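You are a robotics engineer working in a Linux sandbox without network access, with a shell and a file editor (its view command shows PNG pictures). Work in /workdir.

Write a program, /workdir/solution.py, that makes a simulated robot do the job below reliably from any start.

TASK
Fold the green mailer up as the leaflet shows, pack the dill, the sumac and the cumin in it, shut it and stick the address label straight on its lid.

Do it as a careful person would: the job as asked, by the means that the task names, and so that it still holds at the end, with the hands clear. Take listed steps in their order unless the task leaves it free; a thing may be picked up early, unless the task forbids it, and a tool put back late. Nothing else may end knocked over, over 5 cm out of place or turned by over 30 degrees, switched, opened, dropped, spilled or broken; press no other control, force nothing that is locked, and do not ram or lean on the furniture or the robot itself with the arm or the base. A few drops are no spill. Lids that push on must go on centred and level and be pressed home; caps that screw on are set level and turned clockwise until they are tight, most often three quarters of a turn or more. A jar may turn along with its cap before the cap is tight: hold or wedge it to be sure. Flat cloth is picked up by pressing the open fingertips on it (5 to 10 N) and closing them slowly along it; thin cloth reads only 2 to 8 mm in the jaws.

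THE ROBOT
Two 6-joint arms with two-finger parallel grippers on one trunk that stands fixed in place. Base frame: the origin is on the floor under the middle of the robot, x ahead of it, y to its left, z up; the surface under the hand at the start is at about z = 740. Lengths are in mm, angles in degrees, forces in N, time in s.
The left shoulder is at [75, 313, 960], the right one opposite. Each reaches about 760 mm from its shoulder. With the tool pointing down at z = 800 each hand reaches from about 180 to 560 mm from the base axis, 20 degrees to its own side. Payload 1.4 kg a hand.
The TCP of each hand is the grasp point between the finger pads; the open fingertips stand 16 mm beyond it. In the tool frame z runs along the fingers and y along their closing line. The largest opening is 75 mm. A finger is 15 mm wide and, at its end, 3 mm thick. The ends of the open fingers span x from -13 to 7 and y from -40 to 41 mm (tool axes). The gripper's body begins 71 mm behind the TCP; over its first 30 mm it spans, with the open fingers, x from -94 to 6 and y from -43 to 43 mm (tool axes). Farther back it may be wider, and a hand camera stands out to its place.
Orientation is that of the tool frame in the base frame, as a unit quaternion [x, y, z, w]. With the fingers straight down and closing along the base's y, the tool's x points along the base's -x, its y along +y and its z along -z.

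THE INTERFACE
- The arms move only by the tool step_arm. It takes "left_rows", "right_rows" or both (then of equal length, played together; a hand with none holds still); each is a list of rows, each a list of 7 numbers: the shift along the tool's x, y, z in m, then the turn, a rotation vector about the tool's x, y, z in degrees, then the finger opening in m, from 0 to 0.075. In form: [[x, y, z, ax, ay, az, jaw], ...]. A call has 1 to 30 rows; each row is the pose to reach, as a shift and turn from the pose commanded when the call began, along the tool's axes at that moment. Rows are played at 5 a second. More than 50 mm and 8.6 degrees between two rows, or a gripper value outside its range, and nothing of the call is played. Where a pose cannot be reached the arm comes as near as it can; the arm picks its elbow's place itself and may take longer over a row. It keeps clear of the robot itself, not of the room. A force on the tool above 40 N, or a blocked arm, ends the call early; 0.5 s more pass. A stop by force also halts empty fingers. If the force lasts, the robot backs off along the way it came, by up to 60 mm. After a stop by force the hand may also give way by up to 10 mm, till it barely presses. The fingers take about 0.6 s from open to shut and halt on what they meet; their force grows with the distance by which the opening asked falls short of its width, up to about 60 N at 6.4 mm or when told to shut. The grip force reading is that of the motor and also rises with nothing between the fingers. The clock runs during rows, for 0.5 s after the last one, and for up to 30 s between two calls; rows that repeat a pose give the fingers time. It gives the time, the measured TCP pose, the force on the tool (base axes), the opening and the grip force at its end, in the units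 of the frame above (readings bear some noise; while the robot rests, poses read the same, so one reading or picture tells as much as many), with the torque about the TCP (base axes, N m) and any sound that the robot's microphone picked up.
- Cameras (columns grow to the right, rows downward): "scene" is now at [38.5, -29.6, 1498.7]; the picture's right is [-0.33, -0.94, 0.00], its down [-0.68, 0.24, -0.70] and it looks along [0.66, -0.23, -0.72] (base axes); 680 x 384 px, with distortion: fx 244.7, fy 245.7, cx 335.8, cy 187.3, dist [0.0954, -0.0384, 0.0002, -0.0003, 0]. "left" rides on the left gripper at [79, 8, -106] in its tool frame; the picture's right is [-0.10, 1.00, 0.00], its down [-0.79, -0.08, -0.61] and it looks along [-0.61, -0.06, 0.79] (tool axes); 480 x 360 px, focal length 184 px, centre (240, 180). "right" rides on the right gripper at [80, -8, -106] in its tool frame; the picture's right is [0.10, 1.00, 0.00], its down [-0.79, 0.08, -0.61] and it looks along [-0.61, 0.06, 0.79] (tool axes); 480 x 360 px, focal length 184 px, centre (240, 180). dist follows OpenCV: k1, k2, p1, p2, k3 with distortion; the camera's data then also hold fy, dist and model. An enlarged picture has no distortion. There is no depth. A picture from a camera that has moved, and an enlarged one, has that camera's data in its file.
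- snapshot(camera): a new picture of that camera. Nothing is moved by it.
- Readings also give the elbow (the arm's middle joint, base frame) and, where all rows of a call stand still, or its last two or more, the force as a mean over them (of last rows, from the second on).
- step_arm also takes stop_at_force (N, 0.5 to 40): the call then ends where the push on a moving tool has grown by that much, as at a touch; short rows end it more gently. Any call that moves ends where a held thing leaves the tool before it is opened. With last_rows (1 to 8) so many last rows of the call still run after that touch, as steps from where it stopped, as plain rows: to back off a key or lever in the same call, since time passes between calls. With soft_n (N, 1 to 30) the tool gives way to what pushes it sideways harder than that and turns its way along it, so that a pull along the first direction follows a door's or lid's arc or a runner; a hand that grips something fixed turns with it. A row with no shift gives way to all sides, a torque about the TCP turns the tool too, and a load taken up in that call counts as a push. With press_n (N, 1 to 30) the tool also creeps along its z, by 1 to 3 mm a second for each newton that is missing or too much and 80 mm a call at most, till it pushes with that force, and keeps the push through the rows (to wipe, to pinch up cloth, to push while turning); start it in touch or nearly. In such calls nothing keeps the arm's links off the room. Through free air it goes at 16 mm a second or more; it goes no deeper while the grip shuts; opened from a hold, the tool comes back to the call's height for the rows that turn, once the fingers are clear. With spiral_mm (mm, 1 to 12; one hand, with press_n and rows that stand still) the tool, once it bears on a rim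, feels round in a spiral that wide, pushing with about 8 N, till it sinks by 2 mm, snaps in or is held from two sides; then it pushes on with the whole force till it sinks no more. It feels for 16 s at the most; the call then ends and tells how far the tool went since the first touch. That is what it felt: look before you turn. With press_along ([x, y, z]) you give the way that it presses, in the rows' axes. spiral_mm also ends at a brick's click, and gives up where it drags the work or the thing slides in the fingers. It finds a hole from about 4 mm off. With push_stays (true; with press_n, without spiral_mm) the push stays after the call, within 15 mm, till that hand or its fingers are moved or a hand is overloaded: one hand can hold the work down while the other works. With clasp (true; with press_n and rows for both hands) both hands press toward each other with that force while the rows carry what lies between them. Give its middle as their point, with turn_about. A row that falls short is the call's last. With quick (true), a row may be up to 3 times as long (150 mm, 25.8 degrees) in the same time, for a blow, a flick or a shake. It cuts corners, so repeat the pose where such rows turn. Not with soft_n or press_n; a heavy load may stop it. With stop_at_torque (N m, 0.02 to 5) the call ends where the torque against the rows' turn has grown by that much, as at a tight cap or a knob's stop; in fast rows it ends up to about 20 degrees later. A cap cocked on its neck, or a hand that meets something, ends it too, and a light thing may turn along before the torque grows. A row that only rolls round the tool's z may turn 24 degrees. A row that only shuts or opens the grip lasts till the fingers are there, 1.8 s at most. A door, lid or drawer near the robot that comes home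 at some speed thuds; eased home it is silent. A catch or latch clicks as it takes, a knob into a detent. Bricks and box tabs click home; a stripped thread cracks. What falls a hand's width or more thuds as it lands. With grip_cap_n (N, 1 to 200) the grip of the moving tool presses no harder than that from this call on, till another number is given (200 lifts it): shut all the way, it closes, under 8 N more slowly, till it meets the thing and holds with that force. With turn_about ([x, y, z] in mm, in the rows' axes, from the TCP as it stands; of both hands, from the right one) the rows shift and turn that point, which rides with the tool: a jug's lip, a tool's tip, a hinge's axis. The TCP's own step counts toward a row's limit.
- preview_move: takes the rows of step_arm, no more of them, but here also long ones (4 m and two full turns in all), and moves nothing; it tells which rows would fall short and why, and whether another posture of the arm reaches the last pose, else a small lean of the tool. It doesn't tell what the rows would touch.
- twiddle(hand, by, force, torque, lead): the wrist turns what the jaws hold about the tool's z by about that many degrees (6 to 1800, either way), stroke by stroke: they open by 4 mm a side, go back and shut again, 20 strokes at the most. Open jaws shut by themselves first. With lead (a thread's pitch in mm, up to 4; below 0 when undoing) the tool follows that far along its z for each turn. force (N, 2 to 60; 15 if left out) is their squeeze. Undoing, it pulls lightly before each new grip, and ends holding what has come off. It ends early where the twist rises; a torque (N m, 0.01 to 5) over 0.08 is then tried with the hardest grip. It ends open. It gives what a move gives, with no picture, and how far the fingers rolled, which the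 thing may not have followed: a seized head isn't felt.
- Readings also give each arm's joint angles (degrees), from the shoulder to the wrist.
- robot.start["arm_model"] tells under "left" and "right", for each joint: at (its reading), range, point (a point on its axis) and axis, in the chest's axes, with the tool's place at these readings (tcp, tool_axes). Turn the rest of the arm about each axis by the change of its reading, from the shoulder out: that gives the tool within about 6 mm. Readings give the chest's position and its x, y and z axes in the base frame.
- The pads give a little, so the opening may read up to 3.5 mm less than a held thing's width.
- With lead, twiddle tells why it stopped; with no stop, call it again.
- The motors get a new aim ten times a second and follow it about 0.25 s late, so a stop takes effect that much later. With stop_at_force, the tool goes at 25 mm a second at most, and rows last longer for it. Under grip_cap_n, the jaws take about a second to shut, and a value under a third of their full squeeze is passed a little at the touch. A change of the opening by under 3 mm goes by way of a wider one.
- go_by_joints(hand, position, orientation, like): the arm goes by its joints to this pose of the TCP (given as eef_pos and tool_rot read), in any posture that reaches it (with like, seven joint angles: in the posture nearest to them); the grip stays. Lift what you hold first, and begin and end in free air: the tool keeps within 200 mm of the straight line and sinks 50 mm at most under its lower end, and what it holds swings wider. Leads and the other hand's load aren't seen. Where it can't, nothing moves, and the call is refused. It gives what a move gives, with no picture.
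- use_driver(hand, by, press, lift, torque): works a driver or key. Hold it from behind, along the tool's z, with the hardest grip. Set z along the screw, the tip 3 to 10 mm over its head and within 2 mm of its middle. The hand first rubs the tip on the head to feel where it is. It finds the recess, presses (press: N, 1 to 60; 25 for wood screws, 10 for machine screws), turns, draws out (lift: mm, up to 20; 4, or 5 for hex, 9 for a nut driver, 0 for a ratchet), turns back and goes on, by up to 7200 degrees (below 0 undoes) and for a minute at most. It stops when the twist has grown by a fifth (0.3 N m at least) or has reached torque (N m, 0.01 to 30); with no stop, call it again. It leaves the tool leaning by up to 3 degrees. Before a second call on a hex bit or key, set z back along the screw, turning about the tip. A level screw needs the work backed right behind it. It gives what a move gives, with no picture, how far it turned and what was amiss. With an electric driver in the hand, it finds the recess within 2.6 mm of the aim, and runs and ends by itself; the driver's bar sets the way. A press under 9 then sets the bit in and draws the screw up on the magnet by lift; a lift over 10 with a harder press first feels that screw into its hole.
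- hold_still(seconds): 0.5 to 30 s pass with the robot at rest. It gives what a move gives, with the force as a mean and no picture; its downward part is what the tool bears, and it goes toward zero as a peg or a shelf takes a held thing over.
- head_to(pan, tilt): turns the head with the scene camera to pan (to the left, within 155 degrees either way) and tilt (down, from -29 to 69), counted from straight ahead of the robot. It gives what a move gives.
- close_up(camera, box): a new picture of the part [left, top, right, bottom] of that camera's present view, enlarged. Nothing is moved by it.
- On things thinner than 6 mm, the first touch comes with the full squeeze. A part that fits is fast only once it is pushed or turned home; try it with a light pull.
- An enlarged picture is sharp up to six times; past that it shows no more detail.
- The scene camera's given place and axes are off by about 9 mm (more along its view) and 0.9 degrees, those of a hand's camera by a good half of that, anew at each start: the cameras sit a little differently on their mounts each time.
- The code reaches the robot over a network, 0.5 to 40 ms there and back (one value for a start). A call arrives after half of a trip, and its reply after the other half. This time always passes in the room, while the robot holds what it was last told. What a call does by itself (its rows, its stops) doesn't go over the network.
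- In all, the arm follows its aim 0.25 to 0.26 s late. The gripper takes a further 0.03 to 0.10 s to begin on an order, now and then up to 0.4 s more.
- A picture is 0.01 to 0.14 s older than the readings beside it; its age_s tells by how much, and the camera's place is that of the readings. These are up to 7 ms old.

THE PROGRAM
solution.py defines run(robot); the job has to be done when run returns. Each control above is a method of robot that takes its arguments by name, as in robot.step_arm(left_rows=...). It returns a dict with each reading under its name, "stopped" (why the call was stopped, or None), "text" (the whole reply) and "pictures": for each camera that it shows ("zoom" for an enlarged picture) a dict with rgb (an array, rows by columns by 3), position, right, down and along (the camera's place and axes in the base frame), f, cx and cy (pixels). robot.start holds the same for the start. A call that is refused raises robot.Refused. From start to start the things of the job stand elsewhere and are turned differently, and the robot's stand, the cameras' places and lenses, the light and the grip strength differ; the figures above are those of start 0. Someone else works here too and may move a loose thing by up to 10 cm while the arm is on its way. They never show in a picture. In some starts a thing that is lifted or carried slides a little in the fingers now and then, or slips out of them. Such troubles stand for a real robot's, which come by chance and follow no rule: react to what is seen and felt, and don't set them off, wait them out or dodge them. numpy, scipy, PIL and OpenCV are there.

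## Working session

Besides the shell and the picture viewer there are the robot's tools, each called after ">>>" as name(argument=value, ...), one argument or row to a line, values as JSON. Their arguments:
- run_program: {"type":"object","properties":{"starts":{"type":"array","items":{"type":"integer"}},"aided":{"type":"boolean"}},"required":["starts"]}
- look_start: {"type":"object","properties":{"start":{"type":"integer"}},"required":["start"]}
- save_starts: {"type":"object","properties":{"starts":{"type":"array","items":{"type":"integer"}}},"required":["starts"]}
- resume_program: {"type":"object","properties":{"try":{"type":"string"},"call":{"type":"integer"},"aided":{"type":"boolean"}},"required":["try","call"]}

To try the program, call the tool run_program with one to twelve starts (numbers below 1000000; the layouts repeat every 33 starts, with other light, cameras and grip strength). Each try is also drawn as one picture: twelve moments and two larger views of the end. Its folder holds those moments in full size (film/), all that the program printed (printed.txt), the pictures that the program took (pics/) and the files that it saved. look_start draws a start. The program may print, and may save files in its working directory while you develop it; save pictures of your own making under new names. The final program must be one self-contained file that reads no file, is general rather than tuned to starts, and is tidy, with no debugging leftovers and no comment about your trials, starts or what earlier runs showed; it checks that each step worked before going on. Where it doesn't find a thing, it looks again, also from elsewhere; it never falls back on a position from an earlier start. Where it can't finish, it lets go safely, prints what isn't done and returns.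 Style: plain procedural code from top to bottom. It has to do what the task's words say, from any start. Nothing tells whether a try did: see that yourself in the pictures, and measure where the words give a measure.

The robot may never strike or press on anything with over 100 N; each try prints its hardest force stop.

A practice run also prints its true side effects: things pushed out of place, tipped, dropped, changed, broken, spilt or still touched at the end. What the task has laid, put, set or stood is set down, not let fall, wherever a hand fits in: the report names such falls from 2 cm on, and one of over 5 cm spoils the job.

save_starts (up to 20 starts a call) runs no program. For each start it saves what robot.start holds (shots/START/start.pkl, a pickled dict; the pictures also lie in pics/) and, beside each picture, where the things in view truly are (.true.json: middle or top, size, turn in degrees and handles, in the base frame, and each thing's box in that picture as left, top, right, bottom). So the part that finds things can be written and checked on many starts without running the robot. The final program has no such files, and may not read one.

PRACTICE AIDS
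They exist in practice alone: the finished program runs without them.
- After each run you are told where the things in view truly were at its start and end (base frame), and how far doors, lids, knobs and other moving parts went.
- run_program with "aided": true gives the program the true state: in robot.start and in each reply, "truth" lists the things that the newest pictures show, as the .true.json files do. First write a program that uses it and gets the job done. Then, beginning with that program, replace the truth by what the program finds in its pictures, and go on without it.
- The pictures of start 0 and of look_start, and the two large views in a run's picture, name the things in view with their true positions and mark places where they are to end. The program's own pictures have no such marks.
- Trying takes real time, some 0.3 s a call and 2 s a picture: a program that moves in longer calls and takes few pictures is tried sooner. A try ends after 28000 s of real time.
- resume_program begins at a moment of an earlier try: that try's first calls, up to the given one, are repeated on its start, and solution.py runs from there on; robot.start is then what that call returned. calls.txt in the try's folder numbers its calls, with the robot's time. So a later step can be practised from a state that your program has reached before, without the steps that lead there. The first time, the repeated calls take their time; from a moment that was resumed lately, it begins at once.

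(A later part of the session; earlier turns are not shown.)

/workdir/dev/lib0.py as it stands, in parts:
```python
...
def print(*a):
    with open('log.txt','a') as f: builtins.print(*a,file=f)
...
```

>>> run_program(
  starts=[308,314,284,285,286,287,289,290,291,292,293,296],
)

```text
start 308: the program ran to its end; ended at 808 s after 474 calls; force stops 0; side effects: none; picture: runs/078_start308/film.png
truly, at the start (base frame, mm): green mailer middle [463.0, -112.0, 741.0], turned -114.0 degrees; dill middle [664.0, 326.0, 759.0], turned 73.0 degrees; green mailer inside top [466.0, -113.0, 743.0], turned -114.0 degrees; sumac middle [583.0, 351.0, 759.0], turned 73.0 degrees; cumin middle [501.0, 375.0, 759.0], turned 73.0 degrees; address label middle [450.0, -391.0, 815.0], turned -74.0 degrees; green mailer front wall middle [396.0, -82.0, 741.0], turned to 0.0 degrees (shut 90.0, open 0.0); green mailer right front ear middle [352.0, -183.0, 741.0], turned to -0.0 degrees (shut 90.0, open 0.0); green mailer left front ear middle [442.0, 18.0, 741.0], turned to -0.0 degrees (shut 90.0, open 0.0); green mailer right outer wall middle [414.0, -221.0, 741.0], turned to -0.0 degrees (shut 90.0, open 0.0); green mailer right wall top middle [401.0, -248.0, 741.0], turned to -0.0 degrees (shut 90.0, open 0.0); green mailer left outer wall middle [512.0, -2.0, 741.0], turned to -0.0 degrees (shut 90.0, open 0.0); green mailer right inner wall middle [389.0, -275.0, 741.0], turned to 0.0 degrees (shut 90.0, open 0.0); green mailer back wall middle [529.0, -142.0, 741.0], turned to -0.0 degrees (shut 90.0, open 0.0); green mailer left wall top middle [524.0, 25.0, 741.0], turned to -0.0 degrees (shut 90.0, open 0.0); green mailer right back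 ear middle [483.0, -241.0, 741.0], turned to 0.0 degrees (shut 90.0, open 0.0)
truly, at the end (base frame, mm): green mailer middle [440.0, 16.0, 741.0], turned -75.0 degrees; cumin middle [432.0, 64.0, 754.0], turned 18.0 degrees; address label middle [448.0, -7.0, 794.0], turned -75.0 degrees; label feeder middle [496.0, -378.0, 777.0], turned -74.0 degrees; green mailer left wall top middle [416.0, 103.0, 795.0], turned to 83.1 degrees (shut 90.0, open 0.0); white parcel board middle [583.0, 351.0, 744.0], turned 73.0 degrees; green mailer left front ear middle [390.0, 96.0, 767.0], turned to 89.4 degrees (shut 90.0, open 0.0); green mailer left outer wall middle [416.0, 106.0, 768.0], turned to 89.5 degrees (shut 90.0, open 0.0)
truly, parts that move: green mailer front wall turns from 90 (shut) to 0 (open) degrees: 0 at the start, 0 to 136.1 on the way, 88.8 at the end; green mailer right front ear turns from 90 (shut) to 0 (open) degrees: -0 at the start, -3.2 to 168.1 on the way, 89.4 at the end; green mailer left front ear turns from 90 (shut) to 0 (open) degrees: -0 at the start, -3.2 to 167.9 on the way, 89.4 at the end; green mailer right outer wall turns from 90 (shut) to 0 (open) degrees: -0 at the start, -0.1 to 90.2 on the way, 89.5 at the end; green mailer right wall top turns from 90 (shut) to 0 (open) degrees: -0 at the start, -0.7 to 99.1 on the way, 81.2 at the end; green mailer left outer wall turns from 90 (shut) to 0 (open) degrees: -0 at the start, -0.1 to 90.5 on the way, 89.5 at the end; green mailer right inner wall turns from 90 (shut) to 0 (open) degrees: 0 at the start, 0 to 103.2 on the way, 97.9 at the end; green mailer back wall turns from 90 (shut) to 0 (open) degrees: -0 at the start, -0 to 95 on the way, 91.4 at the end
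The mailer is folded, packed, shut and labelled.

start 314: the program ran to its end; ended at 786 s after 462 calls; force stops 0; side effects: none; picture: runs/078_start314/film.png
truly, at the start (base frame, mm): green mailer middle [392.0, -9.0, 741.0], turned -99.0 degrees; dill middle [614.0, 417.0, 759.0], turned 143.0 degrees; green mailer inside top [396.0, -9.0, 743.0], turned -99.0 degrees; sumac middle [563.0, 350.0, 759.0], turned 143.0 degrees; cumin middle [512.0, 282.0, 759.0], turned 143.0 degrees; address label middle [498.0, -358.0, 815.0], turned -106.0 degrees; label feeder middle [544.0, -372.0, 777.0], turned -106.0 degrees; green mailer right inner wall middle [364.0, -185.0, 741.0], turned to 0.0 degrees (shut 90.0, open 0.0); green mailer right wall top middle [368.0, -156.0, 741.0], turned to -0.0 degrees (shut 90.0, open 0.0); green mailer right outer wall middle [373.0, -127.0, 741.0], turned to -0.0 degrees (shut 90.0, open 0.0); green mailer right front ear middle [304.0, -105.0, 741.0], turned to -0.0 degrees (shut 90.0, open 0.0); green mailer right back ear middle [445.0, -128.0, 741.0], turned to 0.0 degrees (shut 90.0, open 0.0); white parcel board middle [563.0, 350.0, 744.0], turned 143.0 degrees; green mailer right lid wing middle [519.0, -131.0, 741.0], turned to 0.0 degrees (shut 90.0, open 0.0)
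truly, at the end (base frame, mm): green mailer middle [405.0, 13.0, 741.0], turned -89.0 degrees; dill middle [414.0, -31.0, 754.0], turned 73.0 degrees; cumin middle [412.0, 62.0, 754.0], turned 85.0 degrees; address label middle [406.0, -2.0, 794.0], turned -88.0 degrees; label feeder middle [544.0, -372.0, 777.0], turned -106.0 degrees; white parcel board middle [563.0, 350.0, 744.0], turned 143.0 degrees; green mailer left wall top middle [403.0, 103.0, 795.0], turned to 81.8 degrees (shut 90.0, open 0.0); green mailer left front ear middle [376.0, 103.0, 767.0], turned to 89.4 degrees (shut 90.0, open 0.0); green mailer left outer wall middle [403.0, 107.0, 768.0], turned to 89.5 degrees (shut 90.0, open 0.0)
truly, parts that move: green mailer right inner wall turns from 90 (shut) to 0 (open) degrees: 0 at the start, 0 to 108.5 on the way, 97.9 at the end; green mailer right wall top turns from 90 (shut) to 0 (open) degrees: -0 at the start, -0.6 to 95.1 on the way, 81.2 at the end; green mailer right outer wall turns from 90 (shut) to 0 (open) degrees: -0 at the start, -0.1 to 90.4 on the way, 89.5 at the end; green mailer right front ear turns from 90 (shut) to 0 (open) degrees: -0 at the start, -3.6 to 168.9 on the way, 89.4 at the end; green mailer right back ear turns from 90 (shut) to 0 (open) degrees: 0 at the start, -3.8 to 162.6 on the way, 89.4 at the end; green mailer right lid wing turns from 90 (shut) to 0 (open) degrees: 0 at the start, 0 to 154.3 on the way, 88.8 at the end; green mailer left inner wall turns from 90 (shut) to 0 (open) degrees: -0 at the start, -0 to 107.9 on the way, 97.4 at the end; green mailer left front ear turns from 90 (shut) to 0 (open) degrees: -0 at the start, -3.6 to 168.5 on the way, 89.4 at the end
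The mailer is folded, packed, shut and labelled.

start 284: the program ran to its end; ended at 919 s after 538 calls; force stops 0; side effects: none; picture: runs/078_start284/film.png
truly, at the start (base frame, mm): green mailer middle [469.0, 16.0, 741.0], turned -126.0 degrees; dill middle [785.0, 366.0, 759.0], turned 109.0 degrees; green mailer inside top [472.0, 14.0, 743.0], turned -126.0 degrees; sumac middle [705.0, 337.0, 759.0], turned 109.0 degrees; cumin middle [624.0, 309.0, 759.0], turned 109.0 degrees; address label middle [450.0, -345.0, 815.0], turned -93.0 degrees; green mailer left front ear middle [476.0, 147.0, 741.0], turned to -0.0 degrees (shut 90.0, open 0.0); label feeder middle [498.0, -348.0, 777.0], turned -93.0 degrees; green mailer front wall middle [410.0, 59.0, 741.0], turned to 0.0 degrees (shut 90.0, open 0.0); green mailer left wall top middle [557.0, 137.0, 741.0], turned to -0.0 degrees (shut 90.0, open 0.0); green mailer left inner wall middle [574.0, 161.0, 741.0], turned to -0.0 degrees (shut 90.0, open 0.0); green mailer left outer wall middle [540.0, 113.0, 741.0], turned to -0.0 degrees (shut 90.0, open 0.0); green mailer right inner wall middle [364.0, -129.0, 741.0], turned to 0.0 degrees (shut 90.0, open 0.0); green mailer left back ear middle [592.0, 63.0, 741.0], turned to 0.0 degrees (shut 90.0, open 0.0); green mailer right front ear middle [347.0, -31.0, 741.0], turned to -0.0 degrees (shut 90.0, open 0.0); green mailer right wall top middle [381.0, -105.0, 741.0], turned to -0.0 degrees (shut 90.0, open 0.0)
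truly, at the end (base frame, mm): green mailer middle [385.0, 5.0, 741.0], turned -87.0 degrees; dill middle [388.0, 51.0, 754.0], turned 31.0 degrees; address label middle [388.0, -11.0, 794.0], turned -87.0 degrees; label feeder middle [498.0, -348.0, 777.0], turned -93.0 degrees; green mailer left wall top middle [380.0, 95.0, 795.0], turned to 82.2 degrees (shut 90.0, open 0.0); green mailer left front ear middle [352.0, 94.0, 767.0], turned to 89.4 degrees (shut 90.0, open 0.0)
truly, parts that move: green mailer left front ear turns from 90 (shut) to 0 (open) degrees: -0 at the start, -3.4 to 164.1 on the way, 89.4 at the end; green mailer front wall turns from 90 (shut) to 0 (open) degrees: 0 at the start, 0 to 136.2 on the way, 87.3 at the end; green mailer left wall top turns from 90 (shut) to 0 (open) degrees: -0 at the start, -0 to 98.4 on the way, 82.2 at the end; green mailer left inner wall turns from 90 (shut) to 0 (open) degrees: -0 at the start, -0 to 106.8 on the way, 96.9 at the end; green mailer left outer wall turns from 90 (shut) to 0 (open) degrees: -0 at the start, -0.1 to 90.5 on the way, 89.5 at the end; green mailer right inner wall turns from 90 (shut) to 0 (open) degrees: 0 at the start, 0 to 108.4 on the way, 97.4 at the end; green mailer left back ear turns from 90 (shut) to 0 (open) degrees: 0 at the start, -1.2 to 156.3 on the way, 89.4 at the end; green mailer right front ear turns from 90 (shut) to 0 (open) degrees: -0 at the start, -3.4 to 166.6 on the way, 89.4 at the end
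The mailer is folded, packed, shut and labelled.

start 285: the program ran to its end; ended at 822 s after 493 calls; force stops 0; side effects: none; picture: runs/078_start285/film.png
truly, at the start (base frame, mm): green mailer middle [365.0, -27.0, 741.0], turned -81.0 degrees; dill middle [560.0, 286.0, 759.0], turned 77.0 degrees; green mailer inside top [368.0, -26.0, 743.0], turned -81.0 degrees; sumac middle [477.0, 305.0, 759.0], turned 77.0 degrees; cumin middle [394.0, 325.0, 759.0], turned 77.0 degrees; address label middle [395.0, -344.0, 815.0], turned -117.0 degrees; green mailer front wall middle [293.0, -39.0, 741.0], turned to 0.0 degrees (shut 90.0, open 0.0); green mailer left front ear middle [276.0, 70.0, 741.0], turned to -0.0 degrees (shut 90.0, open 0.0); green mailer right front ear middle [312.0, -147.0, 741.0], turned to -0.0 degrees (shut 90.0, open 0.0); green mailer left outer wall middle [345.0, 91.0, 741.0], turned to -0.0 degrees (shut 90.0, open 0.0); green mailer right outer wall middle [384.0, -146.0, 741.0], turned to -0.0 degrees (shut 90.0, open 0.0); green mailer back wall middle [437.0, -15.0, 741.0], turned to -0.0 degrees (shut 90.0, open 0.0); green mailer left wall top middle [340.0, 121.0, 741.0], turned to -0.0 degrees (shut 90.0, open 0.0); green mailer right wall top middle [389.0, -175.0, 741.0], turned to -0.0 degrees (shut 90.0, open 0.0); green mailer left back ear middle [417.0, 93.0, 741.0], turned to 0.0 degrees (shut 90.0, open 0.0); green mailer right back ear middle [453.0, -124.0, 741.0], turned to 0.0 degrees (shut 90.0, open 0.0)
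truly, at the end (base frame, mm): green mailer middle [408.0, 2.0, 741.0], turned -86.0 degrees; dill middle [418.0, -46.0, 754.0], turned 19.0 degrees; sumac middle [417.0, -2.0, 754.0], turned 15.0 degrees; cumin middle [411.0, 45.0, 754.0], turned -2.0 degrees; address label middle [411.0, -14.0, 794.0], turned -86.0 degrees; label feeder middle [438.0, -366.0, 777.0], turned -117.0 degrees; white parcel board middle [477.0, 305.0, 744.0], turned 77.0 degrees; green mailer left wall top middle [402.0, 92.0, 795.0], turned to 82.1 degrees (shut 90.0, open 0.0); green mailer left front ear middle [375.0, 90.0, 767.0], turned to 89.4 degrees (shut 90.0, open 0.0); green mailer left outer wall middle [402.0, 95.0, 768.0], turned to 89.5 degrees (shut 90.0, open 0.0); green mailer left inner wall middle [402.0, 88.0, 770.0], turned to 97.1 degrees (shut 90.0, open 0.0); green mailer left lid wing middle [404.0, 84.0, 773.0], turned to 88.8 degrees (shut 90.0, open 0.0)
truly, parts that move: green mailer front wall turns from 90 (shut) to 0 (open) degrees: 0 at the start, -1.6 to 136.6 on the way, 88.9 at the end; green mailer left front ear turns from 90 (shut) to 0 (open) degrees: -0 at the start, -4.2 to 168.5 on the way, 89.4 at the end; green mailer right front ear turns from 90 (shut) to 0 (open) degrees: -0 at the start, -4.2 to 167.1 on the way, 89.4 at the end; green mailer left outer wall turns from 90 (shut) to 0 (open) degrees: -0 at the start, -0.1 to 90.5 on the way, 89.5 at the end; green mailer right outer wall turns from 90 (shut) to 0 (open) degrees: -0 at the start, -0.1 to 90.4 on the way, 89.5 at the end; green mailer back wall turns from 90 (shut) to 0 (open) degrees: -0 at the start, -0 to 97.4 on the way, 91.4 at the end; green mailer left wall top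 turns from 90 (shut) to 0 (open) degrees: -0 at the start, -0 to 96.6 on the way, 82.1 at the end; green mailer right wall top turns from 90 (shut) to 0 (open) degrees: -0 at the start, -0.7 to 97.1 on the way, 81.4 at the end
Trouble in pack: stopped in row 18 (left hand): the held thing left the tool; the commanded pose is now the measured one.
Trouble in pack: the cumin is not where it was seen.
The mailer is folded, packed, shut and labelled.

start 286: the program ran to its end; ended at 800 s after 470 calls; force stops 0; side effects: none; picture: runs/078_start286/film.png
truly, at the start (base frame, mm): green mailer middle [349.0, -31.0, 741.0], turned -88.0 degrees; dill middle [517.0, 376.0, 759.0], turned 141.0 degrees; green mailer inside top [353.0, -31.0, 743.0], turned -88.0 degrees; sumac middle [464.0, 310.0, 759.0], turned 141.0 degrees; cumin middle [411.0, 244.0, 759.0], turned 141.0 degrees; address label middle [337.0, -440.0, 815.0], turned -98.0 degrees; green mailer front wall middle [276.0, -33.0, 741.0], turned to 0.0 degrees (shut 90.0, open 0.0); green mailer right front ear middle [280.0, -143.0, 741.0], turned to -0.0 degrees (shut 90.0, open 0.0); green mailer right outer wall middle [352.0, -151.0, 741.0], turned to -0.0 degrees (shut 90.0, open 0.0); green mailer left inner wall middle [343.0, 147.0, 741.0], turned to -0.0 degrees (shut 90.0, open 0.0); green mailer right wall top middle [353.0, -181.0, 741.0], turned to -0.0 degrees (shut 90.0, open 0.0); green mailer left wall top middle [344.0, 119.0, 741.0], turned to -0.0 degrees (shut 90.0, open 0.0); green mailer left front ear middle [274.0, 76.0, 741.0], turned to -0.0 degrees (shut 90.0, open 0.0); green mailer right inner wall middle [354.0, -210.0, 741.0], turned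 to 0.0 degrees (shut 90.0, open 0.0); green mailer left outer wall middle [345.0, 89.0, 741.0], turned to -0.0 degrees (shut 90.0, open 0.0); green mailer back wall middle [422.0, -29.0, 741.0], turned to -0.0 degrees (shut 90.0, open 0.0)
truly, at the end (base frame, mm): green mailer middle [420.0, 2.0, 741.0], turned -74.0 degrees; dill middle [440.0, -46.0, 754.0], turned 85.0 degrees; cumin middle [414.0, 47.0, 754.0], turned 102.0 degrees; address label middle [430.0, -19.0, 794.0], turned -74.0 degrees; label feeder middle [384.0, -447.0, 777.0], turned -98.0 degrees; white parcel board middle [464.0, 310.0, 744.0], turned 141.0 degrees; green mailer left wall top middle [395.0, 89.0, 795.0], turned to 81.0 degrees (shut 90.0, open 0.0); green mailer left front ear middle [369.0, 81.0, 767.0], turned to 89.4 degrees (shut 90.0, open 0.0); green mailer left outer wall middle [394.0, 92.0, 768.0], turned to 89.5 degrees (shut 90.0, open 0.0)
truly, parts that move: green mailer front wall turns from 90 (shut) to 0 (open) degrees: 0 at the start, -1.7 to 136.4 on the way, 88.8 at the end; green mailer right front ear turns from 90 (shut) to 0 (open) degrees: -0 at the start, -3.7 to 168.2 on the way, 89.4 at the end; green mailer right outer wall turns from 90 (shut) to 0 (open) degrees: -0 at the start, -0.1 to 90.4 on the way, 89.5 at the end; green mailer left inner wall turns from 90 (shut) to 0 (open) degrees: -0 at the start, -0 to 108.7 on the way, 98.1 at the end; green mailer right wall top turns from 90 (shut) to 0 (open) degrees: -0 at the start, -0.8 to 95.5 on the way, 80.7 at the end; green mailer left wall top turns from 90 (shut) to 0 (open) degrees: -0 at the start, -0 to 95.4 on the way, 81 at the end; green mailer left front ear turns from 90 (shut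) to 0 (open) degrees: -0 at the start, -3.7 to 169 on the way, 89.4 at the end; green mailer right inner wall turns from 90 (shut) to 0 (open) degrees: 0 at the start, 0 to 108.4 on the way, 98.4 at the end
The mailer is folded, packed, shut and labelled.

start 287: the program ran to its end; ended at 851 s after 497 calls; force stops 0; side effects: none; picture: runs/078_start287/film.png
truly, at the start (base frame, mm): green mailer middle [456.0, -11.0, 741.0], turned -63.0 degrees; dill middle [450.0, 377.0, 759.0], turned -90.0 degrees; green mailer inside top [460.0, -9.0, 743.0], turned -63.0 degrees; sumac middle [535.0, 377.0, 759.0], turned -90.0 degrees; cumin middle [620.0, 378.0, 759.0], turned -90.0 degrees; address label middle [484.0, -342.0, 815.0], turned -112.0 degrees; label feeder middle [529.0, -360.0, 777.0], turned -112.0 degrees; green mailer right front ear middle [443.0, -141.0, 741.0], turned to -0.0 degrees (shut 90.0, open 0.0); green mailer right inner wall middle [538.0, -170.0, 741.0], turned to 0.0 degrees (shut 90.0, open 0.0); green mailer right wall top middle [525.0, -144.0, 741.0], turned to -0.0 degrees (shut 90.0, open 0.0); green mailer right outer wall middle [511.0, -117.0, 741.0], turned to -0.0 degrees (shut 90.0, open 0.0); white parcel board middle [535.0, 377.0, 744.0], turned -90.0 degrees; green mailer front wall middle [391.0, -44.0, 741.0], turned to 0.0 degrees (shut 90.0, open 0.0)
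truly, at the end (base frame, mm): green mailer middle [402.0, -1.0, 741.0], turned -88.0 degrees; dill middle [414.0, -51.0, 754.0], turned -160.0 degrees; green mailer inside top [406.0, -1.0, 743.0], turned -88.0 degrees; sumac middle [412.0, 1.0, 754.0], turned -158.0 degrees; cumin middle [407.0, 44.0, 754.0], turned -171.0 degrees; address label middle [407.0, -19.0, 794.0], turned -88.0 degrees; label feeder middle [529.0, -360.0, 777.0], turned -112.0 degrees; white parcel board middle [535.0, 377.0, 744.0], turned -90.0 degrees; green mailer left wall top middle [399.0, 89.0, 794.0], turned to 91.3 degrees (shut 90.0, open 0.0); green mailer left front ear middle [371.0, 88.0, 767.0], turned to 89.4 degrees (shut 90.0, open 0.0); green mailer left outer wall middle [399.0, 93.0, 768.0], turned to 89.5 degrees (shut 90.0, open 0.0)
truly, parts that move: green mailer right front ear turns from 90 (shut) to 0 (open) degrees: -0 at the start, -2.9 to 164.9 on the way, 89.4 at the end; green mailer right inner wall turns from 90 (shut) to 0 (open) degrees: 0 at the start, 0 to 107 on the way, 97.4 at the end; green mailer right wall top turns from 90 (shut) to 0 (open) degrees: -0 at the start, -0.7 to 95 on the way, 81.8 at the end; green mailer right outer wall turns from 90 (shut) to 0 (open) degrees: -0 at the start, -0.1 to 90.2 on the way, 89.5 at the end; green mailer front wall turns from 90 (shut) to 0 (open) degrees: 0 at the start, 0 to 135.9 on the way, 88 at the end; green mailer left inner wall turns from 90 (shut) to 0 (open) degrees: -0 at the start, -0 to 109.1 on the way, 87.9 at the end; green mailer left wall top turns from 90 (shut) to 0 (open) degrees: -0 at the start, -0 to 94.8 on the way, 91.3 at the end; green mailer left back ear turns from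 90 (shut) to 0 (open) degrees: 0 at the start, -1.1 to 159 on the way, 89.4 at the end
Trouble in pack: the cumin is not in its place in the mailer.
The mailer is folded, packed, shut and labelled.

start 289: the program ran to its end; ended at 817 s after 471 calls; force stops 0; side effects: none; picture: runs/078_start289/film.png
truly, at the start (base frame, mm): green mailer middle [454.0, 94.0, 741.0], turned -85.0 degrees; dill middle [505.0, 513.0, 759.0], turned -143.0 degrees; green mailer inside top [458.0, 95.0, 743.0], turned -85.0 degrees; sumac middle [556.0, 445.0, 759.0], turned -143.0 degrees; cumin middle [608.0, 378.0, 759.0], turned -143.0 degrees; address label middle [525.0, -287.0, 815.0], turned -60.0 degrees; green mailer right front ear middle [392.0, -21.0, 741.0], turned to -0.0 degrees (shut 90.0, open 0.0); green mailer front wall middle [382.0, 89.0, 741.0], turned to 0.0 degrees (shut 90.0, open 0.0); green mailer right outer wall middle [464.0, -25.0, 741.0], turned to -0.0 degrees (shut 90.0, open 0.0); green mailer right wall top middle [466.0, -55.0, 741.0], turned to -0.0 degrees (shut 90.0, open 0.0); green mailer right inner wall middle [468.0, -84.0, 741.0], turned to 0.0 degrees (shut 90.0, open 0.0); green mailer left front ear middle [375.0, 198.0, 741.0], turned to -0.0 degrees (shut 90.0, open 0.0); green mailer right back ear middle [534.0, -10.0, 741.0], turned to 0.0 degrees (shut 90.0, open 0.0); green mailer back wall middle [527.0, 100.0, 741.0], turned to -0.0 degrees (shut 90.0, open 0.0); green mailer left outer wall middle [445.0, 214.0, 741.0], turned to -0.0 degrees (shut 90.0, open 0.0); green mailer left wall top middle [443.0, 244.0, 741.0], turned to -0.0 degrees (shut 90.0, open 0.0)
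truly, at the end (base frame, mm): green mailer middle [409.0, 26.0, 741.0], turned -88.0 degrees; cumin middle [416.0, 79.0, 754.0], turned 155.0 degrees; address label middle [413.0, 1.0, 794.0], turned -88.0 degrees; white parcel board middle [556.0, 445.0, 744.0], turned -143.0 degrees; green mailer left wall top middle [405.0, 117.0, 795.0], turned to 81.8 degrees (shut 90.0, open 0.0); label feeder middle [567.0, -263.0, 777.0], turned -60.0 degrees; green mailer left front ear middle [378.0, 116.0, 767.0], turned to 89.4 degrees (shut 90.0, open 0.0); green mailer left outer wall middle [405.0, 120.0, 768.0], turned to 89.5 degrees (shut 90.0, open 0.0); green mailer left inner wall middle [406.0, 113.0, 770.0], turned to 97.3 degrees (shut 90.0, open 0.0); green mailer left lid wing middle [407.0, 109.0, 773.0], turned to 88.8 degrees (shut 90.0, open 0.0)
truly, parts that move: green mailer right front ear turns from 90 (shut) to 0 (open) degrees: -0 at the start, -2.1 to 168.3 on the way, 89.4 at the end; green mailer front wall turns from 90 (shut) to 0 (open) degrees: 0 at the start, -0.3 to 135.4 on the way, 88.8 at the end; green mailer right outer wall turns from 90 (shut) to 0 (open) degrees: -0 at the start, -0.1 to 90.3 on the way, 89.5 at the end; green mailer right wall top turns from 90 (shut) to 0 (open) degrees: -0 at the start, -0.7 to 98.4 on the way, 81.6 at the end; green mailer right inner wall turns from 90 (shut) to 0 (open) degrees: 0 at the start, 0 to 108.6 on the way, 97.6 at the end; green mailer left front ear turns from 90 (shut) to 0 (open) degrees: -0 at the start, -2.1 to 164.8 on the way, 89.4 at the end; green mailer right back ear turns from 90 (shut) to 0 (open) degrees: 0 at the start, -3.7 to 154.8 on the way, 89.4 at the end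; green mailer back wall turns from 90 (shut) to 0 (open) degrees: -0 at the start, -0 to 92.3 on the way, 91.4 at the end
The mailer is folded, packed, shut and labelled.

start 290: the program ran to its end; ended at 861 s after 504 calls; force stops 0; side effects: none; picture: runs/078_start290/film.png
truly, at the start (base frame, mm): green mailer middle [467.0, 72.0, 741.0], turned -79.0 degrees; dill middle [546.0, 499.0, 759.0], turned -156.0 degrees; green mailer inside top [471.0, 73.0, 743.0], turned -79.0 degrees; sumac middle [580.0, 422.0, 759.0], turned -156.0 degrees; cumin middle [615.0, 344.0, 759.0], turned -156.0 degrees; address label middle [535.0, -222.0, 815.0], turned -118.0 degrees; label feeder middle [577.0, -245.0, 777.0], turned -118.0 degrees; green mailer right inner wall middle [501.0, -104.0, 741.0], turned to 0.0 degrees (shut 90.0, open 0.0); green mailer right front ear middle [417.0, -49.0, 741.0], turned to -0.0 degrees (shut 90.0, open 0.0); green mailer right wall top middle [495.0, -75.0, 741.0], turned to -0.0 degrees (shut 90.0, open 0.0); green mailer left inner wall middle [433.0, 248.0, 741.0], turned to -0.0 degrees (shut 90.0, open 0.0); green mailer right outer wall middle [490.0, -46.0, 741.0], turned to -0.0 degrees (shut 90.0, open 0.0)
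truly, at the end (base frame, mm): green mailer middle [407.0, -5.0, 741.0], turned -89.0 degrees; cumin middle [414.0, 45.0, 754.0], turned 125.0 degrees; address label middle [407.0, -24.0, 794.0], turned -89.0 degrees; white parcel board middle [580.0, 421.0, 744.0], turned -156.0 degrees; green mailer left wall top middle [406.0, 85.0, 795.0], turned to 82.0 degrees (shut 90.0, open 0.0); green mailer left front ear middle [378.0, 85.0, 767.0], turned to 89.4 degrees (shut 90.0, open 0.0); green mailer left outer wall middle [406.0, 89.0, 768.0], turned to 89.5 degrees (shut 90.0, open 0.0); green mailer left inner wall middle [406.0, 82.0, 770.0], turned to 97.2 degrees (shut 90.0, open 0.0)
truly, parts that move: green mailer right inner wall turns from 90 (shut) to 0 (open) degrees: 0 at the start, 0 to 109.1 on the way, 98.3 at the end; green mailer right front ear turns from 90 (shut) to 0 (open) degrees: -0 at the start, -2.6 to 161.3 on the way, 89.4 at the end; green mailer right wall top turns from 90 (shut) to 0 (open) degrees: -0 at the start, -0.7 to 96.5 on the way, 80.8 at the end; green mailer left inner wall turns from 90 (shut) to 0 (open) degrees: -0 at the start, -0 to 107.4 on the way, 97.2 at the end; green mailer right outer wall turns from 90 (shut) to 0 (open) degrees: -0 at the start, -0.1 to 90.3 on the way, 89.5 at the end; green mailer left wall top turns from 90 (shut) to 0 (open) degrees: -0 at the start, -0 to 96.3 on the way, 82 at the end; green mailer left front ear turns from 90 (shut) to 0 (open) degrees: -0 at the start, -2.6 to 161.1 on the way, 89.4 at the end; green mailer left outer wall turns from 90 (shut) to 0 (open) degrees: -0 at the start, -0.1 to 90.5 on the way, 89.5 at the end
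Trouble in put_label_on: the label stayed on its feeder.
The mailer is folded, packed, shut and labelled.

start 291: the program ran to its end; ended at 795 s after 470 calls; force stops 0; side effects: none; picture: runs/078_start291/film.png
truly, at the start (base frame, mm): green mailer middle [412.0, 40.0, 741.0], turned -95.0 degrees; dill middle [583.0, 468.0, 759.0], turned 109.0 degrees; green mailer inside top [416.0, 40.0, 743.0], turned -95.0 degrees; sumac middle [503.0, 441.0, 759.0], turned 109.0 degrees; cumin middle [422.0, 413.0, 759.0], turned 109.0 degrees; address label middle [473.0, -328.0, 815.0], turned -94.0 degrees; green mailer right front ear middle [332.0, -63.0, 741.0], turned to -0.0 degrees (shut 90.0, open 0.0); green mailer front wall middle [340.0, 47.0, 741.0], turned to 0.0 degrees (shut 90.0, open 0.0); green mailer right outer wall middle [402.0, -79.0, 741.0], turned to -0.0 degrees (shut 90.0, open 0.0); green mailer right wall top middle [399.0, -109.0, 741.0], turned to -0.0 degrees (shut 90.0, open 0.0); green mailer right inner wall middle [397.0, -138.0, 741.0], turned to 0.0 degrees (shut 90.0, open 0.0); green mailer right back ear middle [474.0, -76.0, 741.0], turned to 0.0 degrees (shut 90.0, open 0.0); green mailer left front ear middle [351.0, 156.0, 741.0], turned to -0.0 degrees (shut 90.0, open 0.0); green mailer back wall middle [485.0, 34.0, 741.0], turned to -0.0 degrees (shut 90.0, open 0.0); green mailer left outer wall middle [423.0, 160.0, 741.0], turned to -0.0 degrees (shut 90.0, open 0.0); green mailer left wall top middle [426.0, 189.0, 741.0], turned to -0.0 degrees (shut 90.0, open 0.0)
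truly, at the end (base frame, mm): green mailer middle [393.0, 11.0, 741.0], turned -88.0 degrees; cumin middle [398.0, 58.0, 754.0], turned 34.0 degrees; address label middle [400.0, -10.0, 794.0], turned -88.0 degrees; white parcel board middle [503.0, 441.0, 744.0], turned 109.0 degrees; label feeder middle [521.0, -331.0, 777.0], turned -94.0 degrees; green mailer left wall top middle [389.0, 102.0, 795.0], turned to 83.6 degrees (shut 90.0, open 0.0); green mailer left front ear middle [362.0, 100.0, 767.0], turned to 89.4 degrees (shut 90.0, open 0.0); green mailer left outer wall middle [389.0, 105.0, 768.0], turned to 89.5 degrees (shut 90.0, open 0.0)
truly, parts that move: green mailer right front ear turns from 90 (shut) to 0 (open) degrees: -0 at the start, -4.4 to 168.4 on the way, 89.4 at the end; green mailer front wall turns from 90 (shut) to 0 (open) degrees: 0 at the start, -1.7 to 136.8 on the way, 88.8 at the end; green mailer right outer wall turns from 90 (shut) to 0 (open) degrees: -0 at the start, -0.1 to 90.4 on the way, 89.5 at the end; green mailer right wall top turns from 90 (shut) to 0 (open) degrees: -0 at the start, -0.8 to 99.1 on the way, 82.3 at the end; green mailer right inner wall turns from 90 (shut) to 0 (open) degrees: 0 at the start, 0 to 106.5 on the way, 96.8 at the end; green mailer right back ear turns from 90 (shut) to 0 (open) degrees: 0 at the start, -3.8 to 151.5 on the way, 89.4 at the end; green mailer left front ear turns from 90 (shut) to 0 (open) degrees: -0 at the start, -4.4 to 165.2 on the way, 89.4 at the end; green mailer back wall turns from 90 (shut) to 0 (open) degrees: -0 at the start, -0 to 91.5 on the way, 91.4 at the end
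The mailer is folded, packed, shut and labelled.

start 292: the program ran to its end; ended at 795 s after 466 calls; force stops 0; side effects: none; picture: runs/078_start292/film.png
truly, at the start (base frame, mm): green mailer middle [459.0, 6.0, 741.0], turned -76.0 degrees; dill middle [435.0, 444.0, 759.0], turned -163.0 degrees; green mailer inside top [463.0, 7.0, 743.0], turned -76.0 degrees; sumac middle [461.0, 363.0, 759.0], turned -163.0 degrees; cumin middle [486.0, 282.0, 759.0], turned -163.0 degrees; address label middle [432.0, -369.0, 815.0], turned -103.0 degrees; green mailer left inner wall middle [417.0, 180.0, 741.0], turned to -0.0 degrees (shut 90.0, open 0.0); label feeder middle [478.0, -381.0, 777.0], turned -103.0 degrees; green mailer left wall top middle [424.0, 152.0, 741.0], turned to -0.0 degrees (shut 90.0, open 0.0); green mailer left front ear middle [364.0, 96.0, 741.0], turned to -0.0 degrees (shut 90.0, open 0.0); green mailer left outer wall middle [431.0, 123.0, 741.0], turned to -0.0 degrees (shut 90.0, open 0.0); white parcel board middle [461.0, 363.0, 744.0], turned -163.0 degrees; green mailer left back ear middle [503.0, 130.0, 741.0], turned to 0.0 degrees (shut 90.0, open 0.0); green mailer front wall middle [389.0, -11.0, 741.0], turned to 0.0 degrees (shut 90.0, open 0.0); green mailer left lid wing middle [576.0, 139.0, 741.0], turned to 0.0 degrees (shut 90.0, open 0.0); green mailer back wall middle [530.0, 24.0, 741.0], turned to -0.0 degrees (shut 90.0, open 0.0)
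truly, at the end (base frame, mm): green mailer middle [422.0, 14.0, 741.0], turned -87.0 degrees; dill middle [433.0, -33.0, 754.0], turned 119.0 degrees; sumac middle [431.0, 12.0, 754.0], turned 132.0 degrees; cumin middle [429.0, 60.0, 754.0], turned 144.0 degrees; address label middle [428.0, -4.0, 794.0], turned -87.0 degrees; label feeder middle [478.0, -381.0, 777.0], turned -103.0 degrees; white parcel board middle [461.0, 364.0, 744.0], turned -163.0 degrees; green mailer left wall top middle [418.0, 104.0, 794.0], turned to 91.5 degrees (shut 90.0, open 0.0); green mailer left front ear middle [391.0, 103.0, 767.0], turned to 89.4 degrees (shut 90.0, open 0.0); green mailer left outer wall middle [418.0, 107.0, 768.0], turned to 89.5 degrees (shut 90.0, open 0.0)
truly, parts that move: green mailer left inner wall turns from 90 (shut) to 0 (open) degrees: -0 at the start, -0 to 108 on the way, 87.7 at the end; green mailer left wall top turns from 90 (shut) to 0 (open) degrees: -0 at the start, -0 to 98.4 on the way, 91.5 at the end; green mailer left front ear turns from 90 (shut) to 0 (open) degrees: -0 at the start, -7 to 167.6 on the way, 89.4 at the end; green mailer left outer wall turns from 90 (shut) to 0 (open) degrees: -0 at the start, -0.1 to 90.5 on the way, 89.5 at the end; green mailer left back ear turns from 90 (shut) to 0 (open) degrees: 0 at the start, -1.1 to 148.5 on the way, 89.4 at the end; green mailer front wall turns from 90 (shut) to 0 (open) degrees: 0 at the start, -0.1 to 138 on the way, 88.8 at the end; green mailer left lid wing turns from 90 (shut) to 0 (open) degrees: 0 at the start, 0 to 149.8 on the way, 88.8 at the end; green mailer back wall turns from 90 (shut) to 0 (open) degrees: -0 at the start, -0 to 96.6 on the way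, 91.4 at the end
The mailer is folded, packed, shut and labelled.

start 293: the program ran to its end; ended at 925 s after 529 calls; force stops 0; side effects: none; picture: runs/078_start293/film.png
truly, at the start (base frame, mm): green mailer middle [489.0, -116.0, 741.0], turned -79.0 degrees; dill middle [466.0, 304.0, 759.0], turned -129.0 degrees; green mailer inside top [493.0, -115.0, 743.0], turned -79.0 degrees; sumac middle [532.0, 251.0, 759.0], turned -129.0 degrees; cumin middle [599.0, 198.0, 759.0], turned -129.0 degrees; address label middle [617.0, -435.0, 815.0], turned -53.0 degrees; green mailer front wall middle [418.0, -130.0, 741.0], turned to 0.0 degrees (shut 90.0, open 0.0); green mailer right front ear middle [441.0, -237.0, 741.0], turned to -0.0 degrees (shut 90.0, open 0.0); green mailer left front ear middle [398.0, -22.0, 741.0], turned to -0.0 degrees (shut 90.0, open 0.0); green mailer right outer wall middle [513.0, -233.0, 741.0], turned to -0.0 degrees (shut 90.0, open 0.0); green mailer right wall top middle [519.0, -263.0, 741.0], turned to -0.0 degrees (shut 90.0, open 0.0); green mailer left outer wall middle [466.0, 2.0, 741.0], turned to -0.0 degrees (shut 90.0, open 0.0); green mailer right inner wall middle [525.0, -291.0, 741.0], turned to 0.0 degrees (shut 90.0, open 0.0); green mailer back wall middle [561.0, -101.0, 741.0], turned to -0.0 degrees (shut 90.0, open 0.0); green mailer right back ear middle [581.0, -209.0, 741.0], turned to 0.0 degrees (shut 90.0, open 0.0); green mailer left wall top middle [460.0, 31.0, 741.0], turned to -0.0 degrees (shut 90.0, open 0.0)
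truly, at the end (base frame, mm): green mailer middle [461.0, -7.0, 741.0], turned -74.0 degrees; green mailer inside top [465.0, -6.0, 743.0], turned -74.0 degrees; cumin middle [454.0, 38.0, 754.0], turned -161.0 degrees; address label middle [469.0, -29.0, 794.0], turned -74.0 degrees; white parcel board middle [532.0, 251.0, 744.0], turned -129.0 degrees
truly, parts that move: green mailer front wall turns from 90 (shut) to 0 (open) degrees: 0 at the start, 0 to 135.6 on the way, 88.8 at the end; green mailer right front ear turns from 90 (shut) to 0 (open) degrees: -0 at the start, -2.4 to 164.7 on the way, 89.4 at the end; green mailer left front ear turns from 90 (shut) to 0 (open) degrees: -0 at the start, -2.4 to 160.3 on the way, 89.4 at the end; green mailer right outer wall turns from 90 (shut) to 0 (open) degrees: -0 at the start, -0.1 to 90.4 on the way, 89.5 at the end; green mailer right wall top turns from 90 (shut) to 0 (open) degrees: -0 at the start, -0.7 to 99.1 on the way, 81.4 at the end; green mailer left outer wall turns from 90 (shut) to 0 (open) degrees: -0 at the start, -0.1 to 90.5 on the way, 89.5 at the end; green mailer right inner wall turns from 90 (shut) to 0 (open) degrees: 0 at the start, 0 to 108.6 on the way, 97.8 at the end; green mailer back wall turns from 90 (shut) to 0 (open) degrees: -0 at the start, -0.6 to 101.5 on the way, 91.4 at the end
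Trouble in raise_lid: the back crease stands at only 43 degrees.
Trouble in left_ears: the left back ear crease stands at only 18 degrees.
The mailer is folded, packed, shut and labelled.

start 296: the program ran to its end; ended at 771 s after 450 calls; force stops 0; side effects: none; picture: runs/078_start296/film.png
truly, at the start (base frame, mm): green mailer middle [445.0, 21.0, 741.0], turned -105.0 degrees; dill middle [554.0, 424.0, 759.0], turned 117.0 degrees; green mailer inside top [448.0, 20.0, 743.0], turned -105.0 degrees; sumac middle [479.0, 385.0, 759.0], turned 117.0 degrees; cumin middle [403.0, 346.0, 759.0], turned 117.0 degrees; address label middle [546.0, -288.0, 815.0], turned -124.0 degrees; green mailer right inner wall middle [399.0, -152.0, 741.0], turned to 0.0 degrees (shut 90.0, open 0.0); label feeder middle [586.0, -315.0, 777.0], turned -124.0 degrees; green mailer right wall top middle [406.0, -124.0, 741.0], turned to -0.0 degrees (shut 90.0, open 0.0); green mailer right outer wall middle [414.0, -96.0, 741.0], turned to -0.0 degrees (shut 90.0, open 0.0); green mailer right front ear middle [348.0, -68.0, 741.0], turned to -0.0 degrees (shut 90.0, open 0.0); white parcel board middle [479.0, 385.0, 744.0], turned 117.0 degrees; green mailer right back ear middle [486.0, -104.0, 741.0], turned to 0.0 degrees (shut 90.0, open 0.0); green mailer right lid wing middle [559.0, -114.0, 741.0], turned to 0.0 degrees (shut 90.0, open 0.0)
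truly, at the end (base frame, mm): green mailer middle [390.0, 42.0, 741.0], turned -88.0 degrees; dill middle [397.0, -8.0, 754.0], turned 47.0 degrees; cumin middle [393.0, 92.0, 754.0], turned 55.0 degrees; address label middle [393.0, 24.0, 794.0], turned -88.0 degrees; white parcel board middle [479.0, 385.0, 744.0], turned 117.0 degrees; green mailer left wall top middle [387.0, 132.0, 795.0], turned to 81.4 degrees (shut 90.0, open 0.0); green mailer left front ear middle [360.0, 132.0, 767.0], turned to 89.4 degrees (shut 90.0, open 0.0); green mailer left outer wall middle [387.0, 136.0, 768.0], turned to 89.5 degrees (shut 90.0, open 0.0); green mailer left inner wall middle [387.0, 129.0, 770.0], turned to 97.7 degrees (shut 90.0, open 0.0)
truly, parts that move: green mailer right inner wall turns from 90 (shut) to 0 (open) degrees: 0 at the start, 0 to 108.5 on the way, 97.8 at the end; green mailer right wall top turns from 90 (shut) to 0 (open) degrees: -0 at the start, -0.8 to 99 on the way, 81.3 at the end; green mailer right outer wall turns from 90 (shut) to 0 (open) degrees: -0 at the start, -0.1 to 90.4 on the way, 89.5 at the end; green mailer right front ear turns from 90 (shut) to 0 (open) degrees: -0 at the start, -2.8 to 169.4 on the way, 89.4 at the end; green mailer right back ear turns from 90 (shut) to 0 (open) degrees: 0 at the start, -3.9 to 153.8 on the way, 89.4 at the end; green mailer right lid wing turns from 90 (shut) to 0 (open) degrees: 0 at the start, 0 to 151.2 on the way, 88.8 at the end; green mailer left front ear turns from 90 (shut) to 0 (open) degrees: -0 at the start, -2.8 to 168.5 on the way, 89.4 at the end; green mailer left inner wall turns from 90 (shut) to 0 (open) degrees: -0 at the start, -0 to 109.5 on the way,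 97.7 at the end
The mailer is folded, packed, shut and labelled.
```

View /workdir/runs/078_start290/film.png

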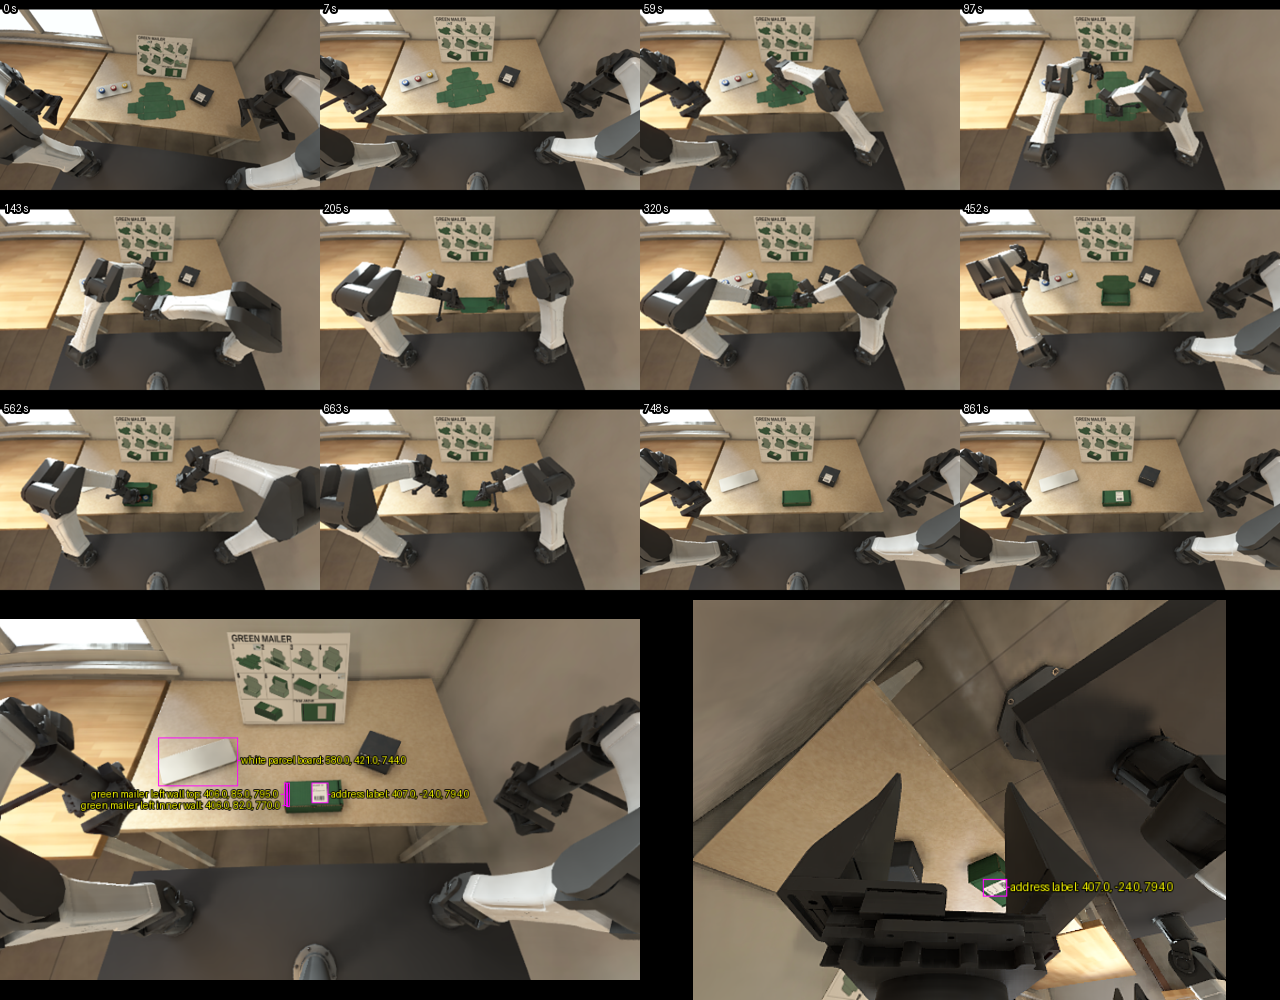

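```bash
cd /workdir; ls runs/078_start290/film; ls runs/078_start290/pics | tail -30 | tr '\n' ' '; cat dev/mont.py; python3 -c "
from PIL import Image; print(Image.open('runs/078_start290/film.png').size)"
```

```text
00_0s.png
01_7s.png
02_59s.png
03_97s.png
04_143s.png
05_205s.png
06_320s.png
07_452s.png
08_562s.png
09_663s.png
10_748s.png
11_861s.png
499_zoom.json 499_zoom.png 501_zoom.json 501_zoom.png 503_scene.json 503_scene.png 504_zoom.json 504_zoom.png 507_zoom.json 507_zoom.png 509_scene.json 509_scene.png 510_zoom.json 510_zoom.png 513_right.json 513_right.png 515_right.json 515_right.png 516_zoom.json 516_zoom.png 525_zoom.json 525_zoom.png 526_zoom.json 526_zoom.png 539_zoom.json 539_zoom.png 554_zoom.json 554_zoom.png 555_zoom.json 555_zoom.png import sys,cv2,numpy as np
# usage: mont.py out cols scale files...
out,cols,sc=sys.argv[1],int(sys.argv[2]),float(sys.argv[3]); fs=sys.argv[4:]
ims=[]
for f in fs:
    im=cv2.imread(f); 
    im=cv2.resize(im,(int(680*sc),int(680*sc*im.shape[0]/im.shape[1])),interpolation=cv2.INTER_AREA if sc<1 else cv2.INTER_CUBIC)
    cv2.putText(im,f.split('/')[-1][:-4],(3,14),0,0.5,(0,255,255),1); ims.append(im)
rows=[]
for i in range(0,len(ims),cols):
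    r=ims[i:i+cols]; H=max(x.shape[0] for x in r)
    r=[np.pad(x,((0,H-x.shape[0]),(0,0),(0,0))) for x in r]
    r+= [np.zeros_like(r[0])]*(cols-len(r)); rows.append(np.hstack(r))
cv2.imwrite(out,np.vstack(rows))
(1280, 1000)
```

```bash
cd /workdir; cat > dev/ends.py <<'EOF'
import sys,glob,cv2,json,numpy as np
run=sys.argv[1]; A=[];B=[]
def tile(f,t):
    im=cv2.imread(f); im=cv2.resize(im,(476,269),interpolation=cv2.INTER_AREA)[:,68:408].copy()
    im=np.clip((im/255.)**0.75*255,0,255).astype(np.uint8); cv2.putText(im,t,(3,16),0,0.55,(0,255,255),1); return im
for d in sorted(glob.glob(f'/workdir/runs/{run}_start*')):
    z=sorted(glob.glob(d+'/pics/*_zoom.png')); st=d.split('start')[1]
    A.append(tile(z[-2],st))
    last=max(int(f.split('/')[-1][:3]) for f in glob.glob(d+'/pics/*_left.png'))
    after=[f for f in z if int(f.split('/')[-1][:3])>last]
    B.append(tile(after[0],st))
for L,o in((A,'/tmp/a.png'),(B,'/tmp/b.png')):
    L+=[np.zeros_like(L[0])]*(-len(L)%4); cv2.imwrite(o,np.vstack([np.hstack(L[i:i+4]) for i in range(0,len(L),4)]))
EOF
python3 dev/ends.py 078
```

```text
(no output)
```

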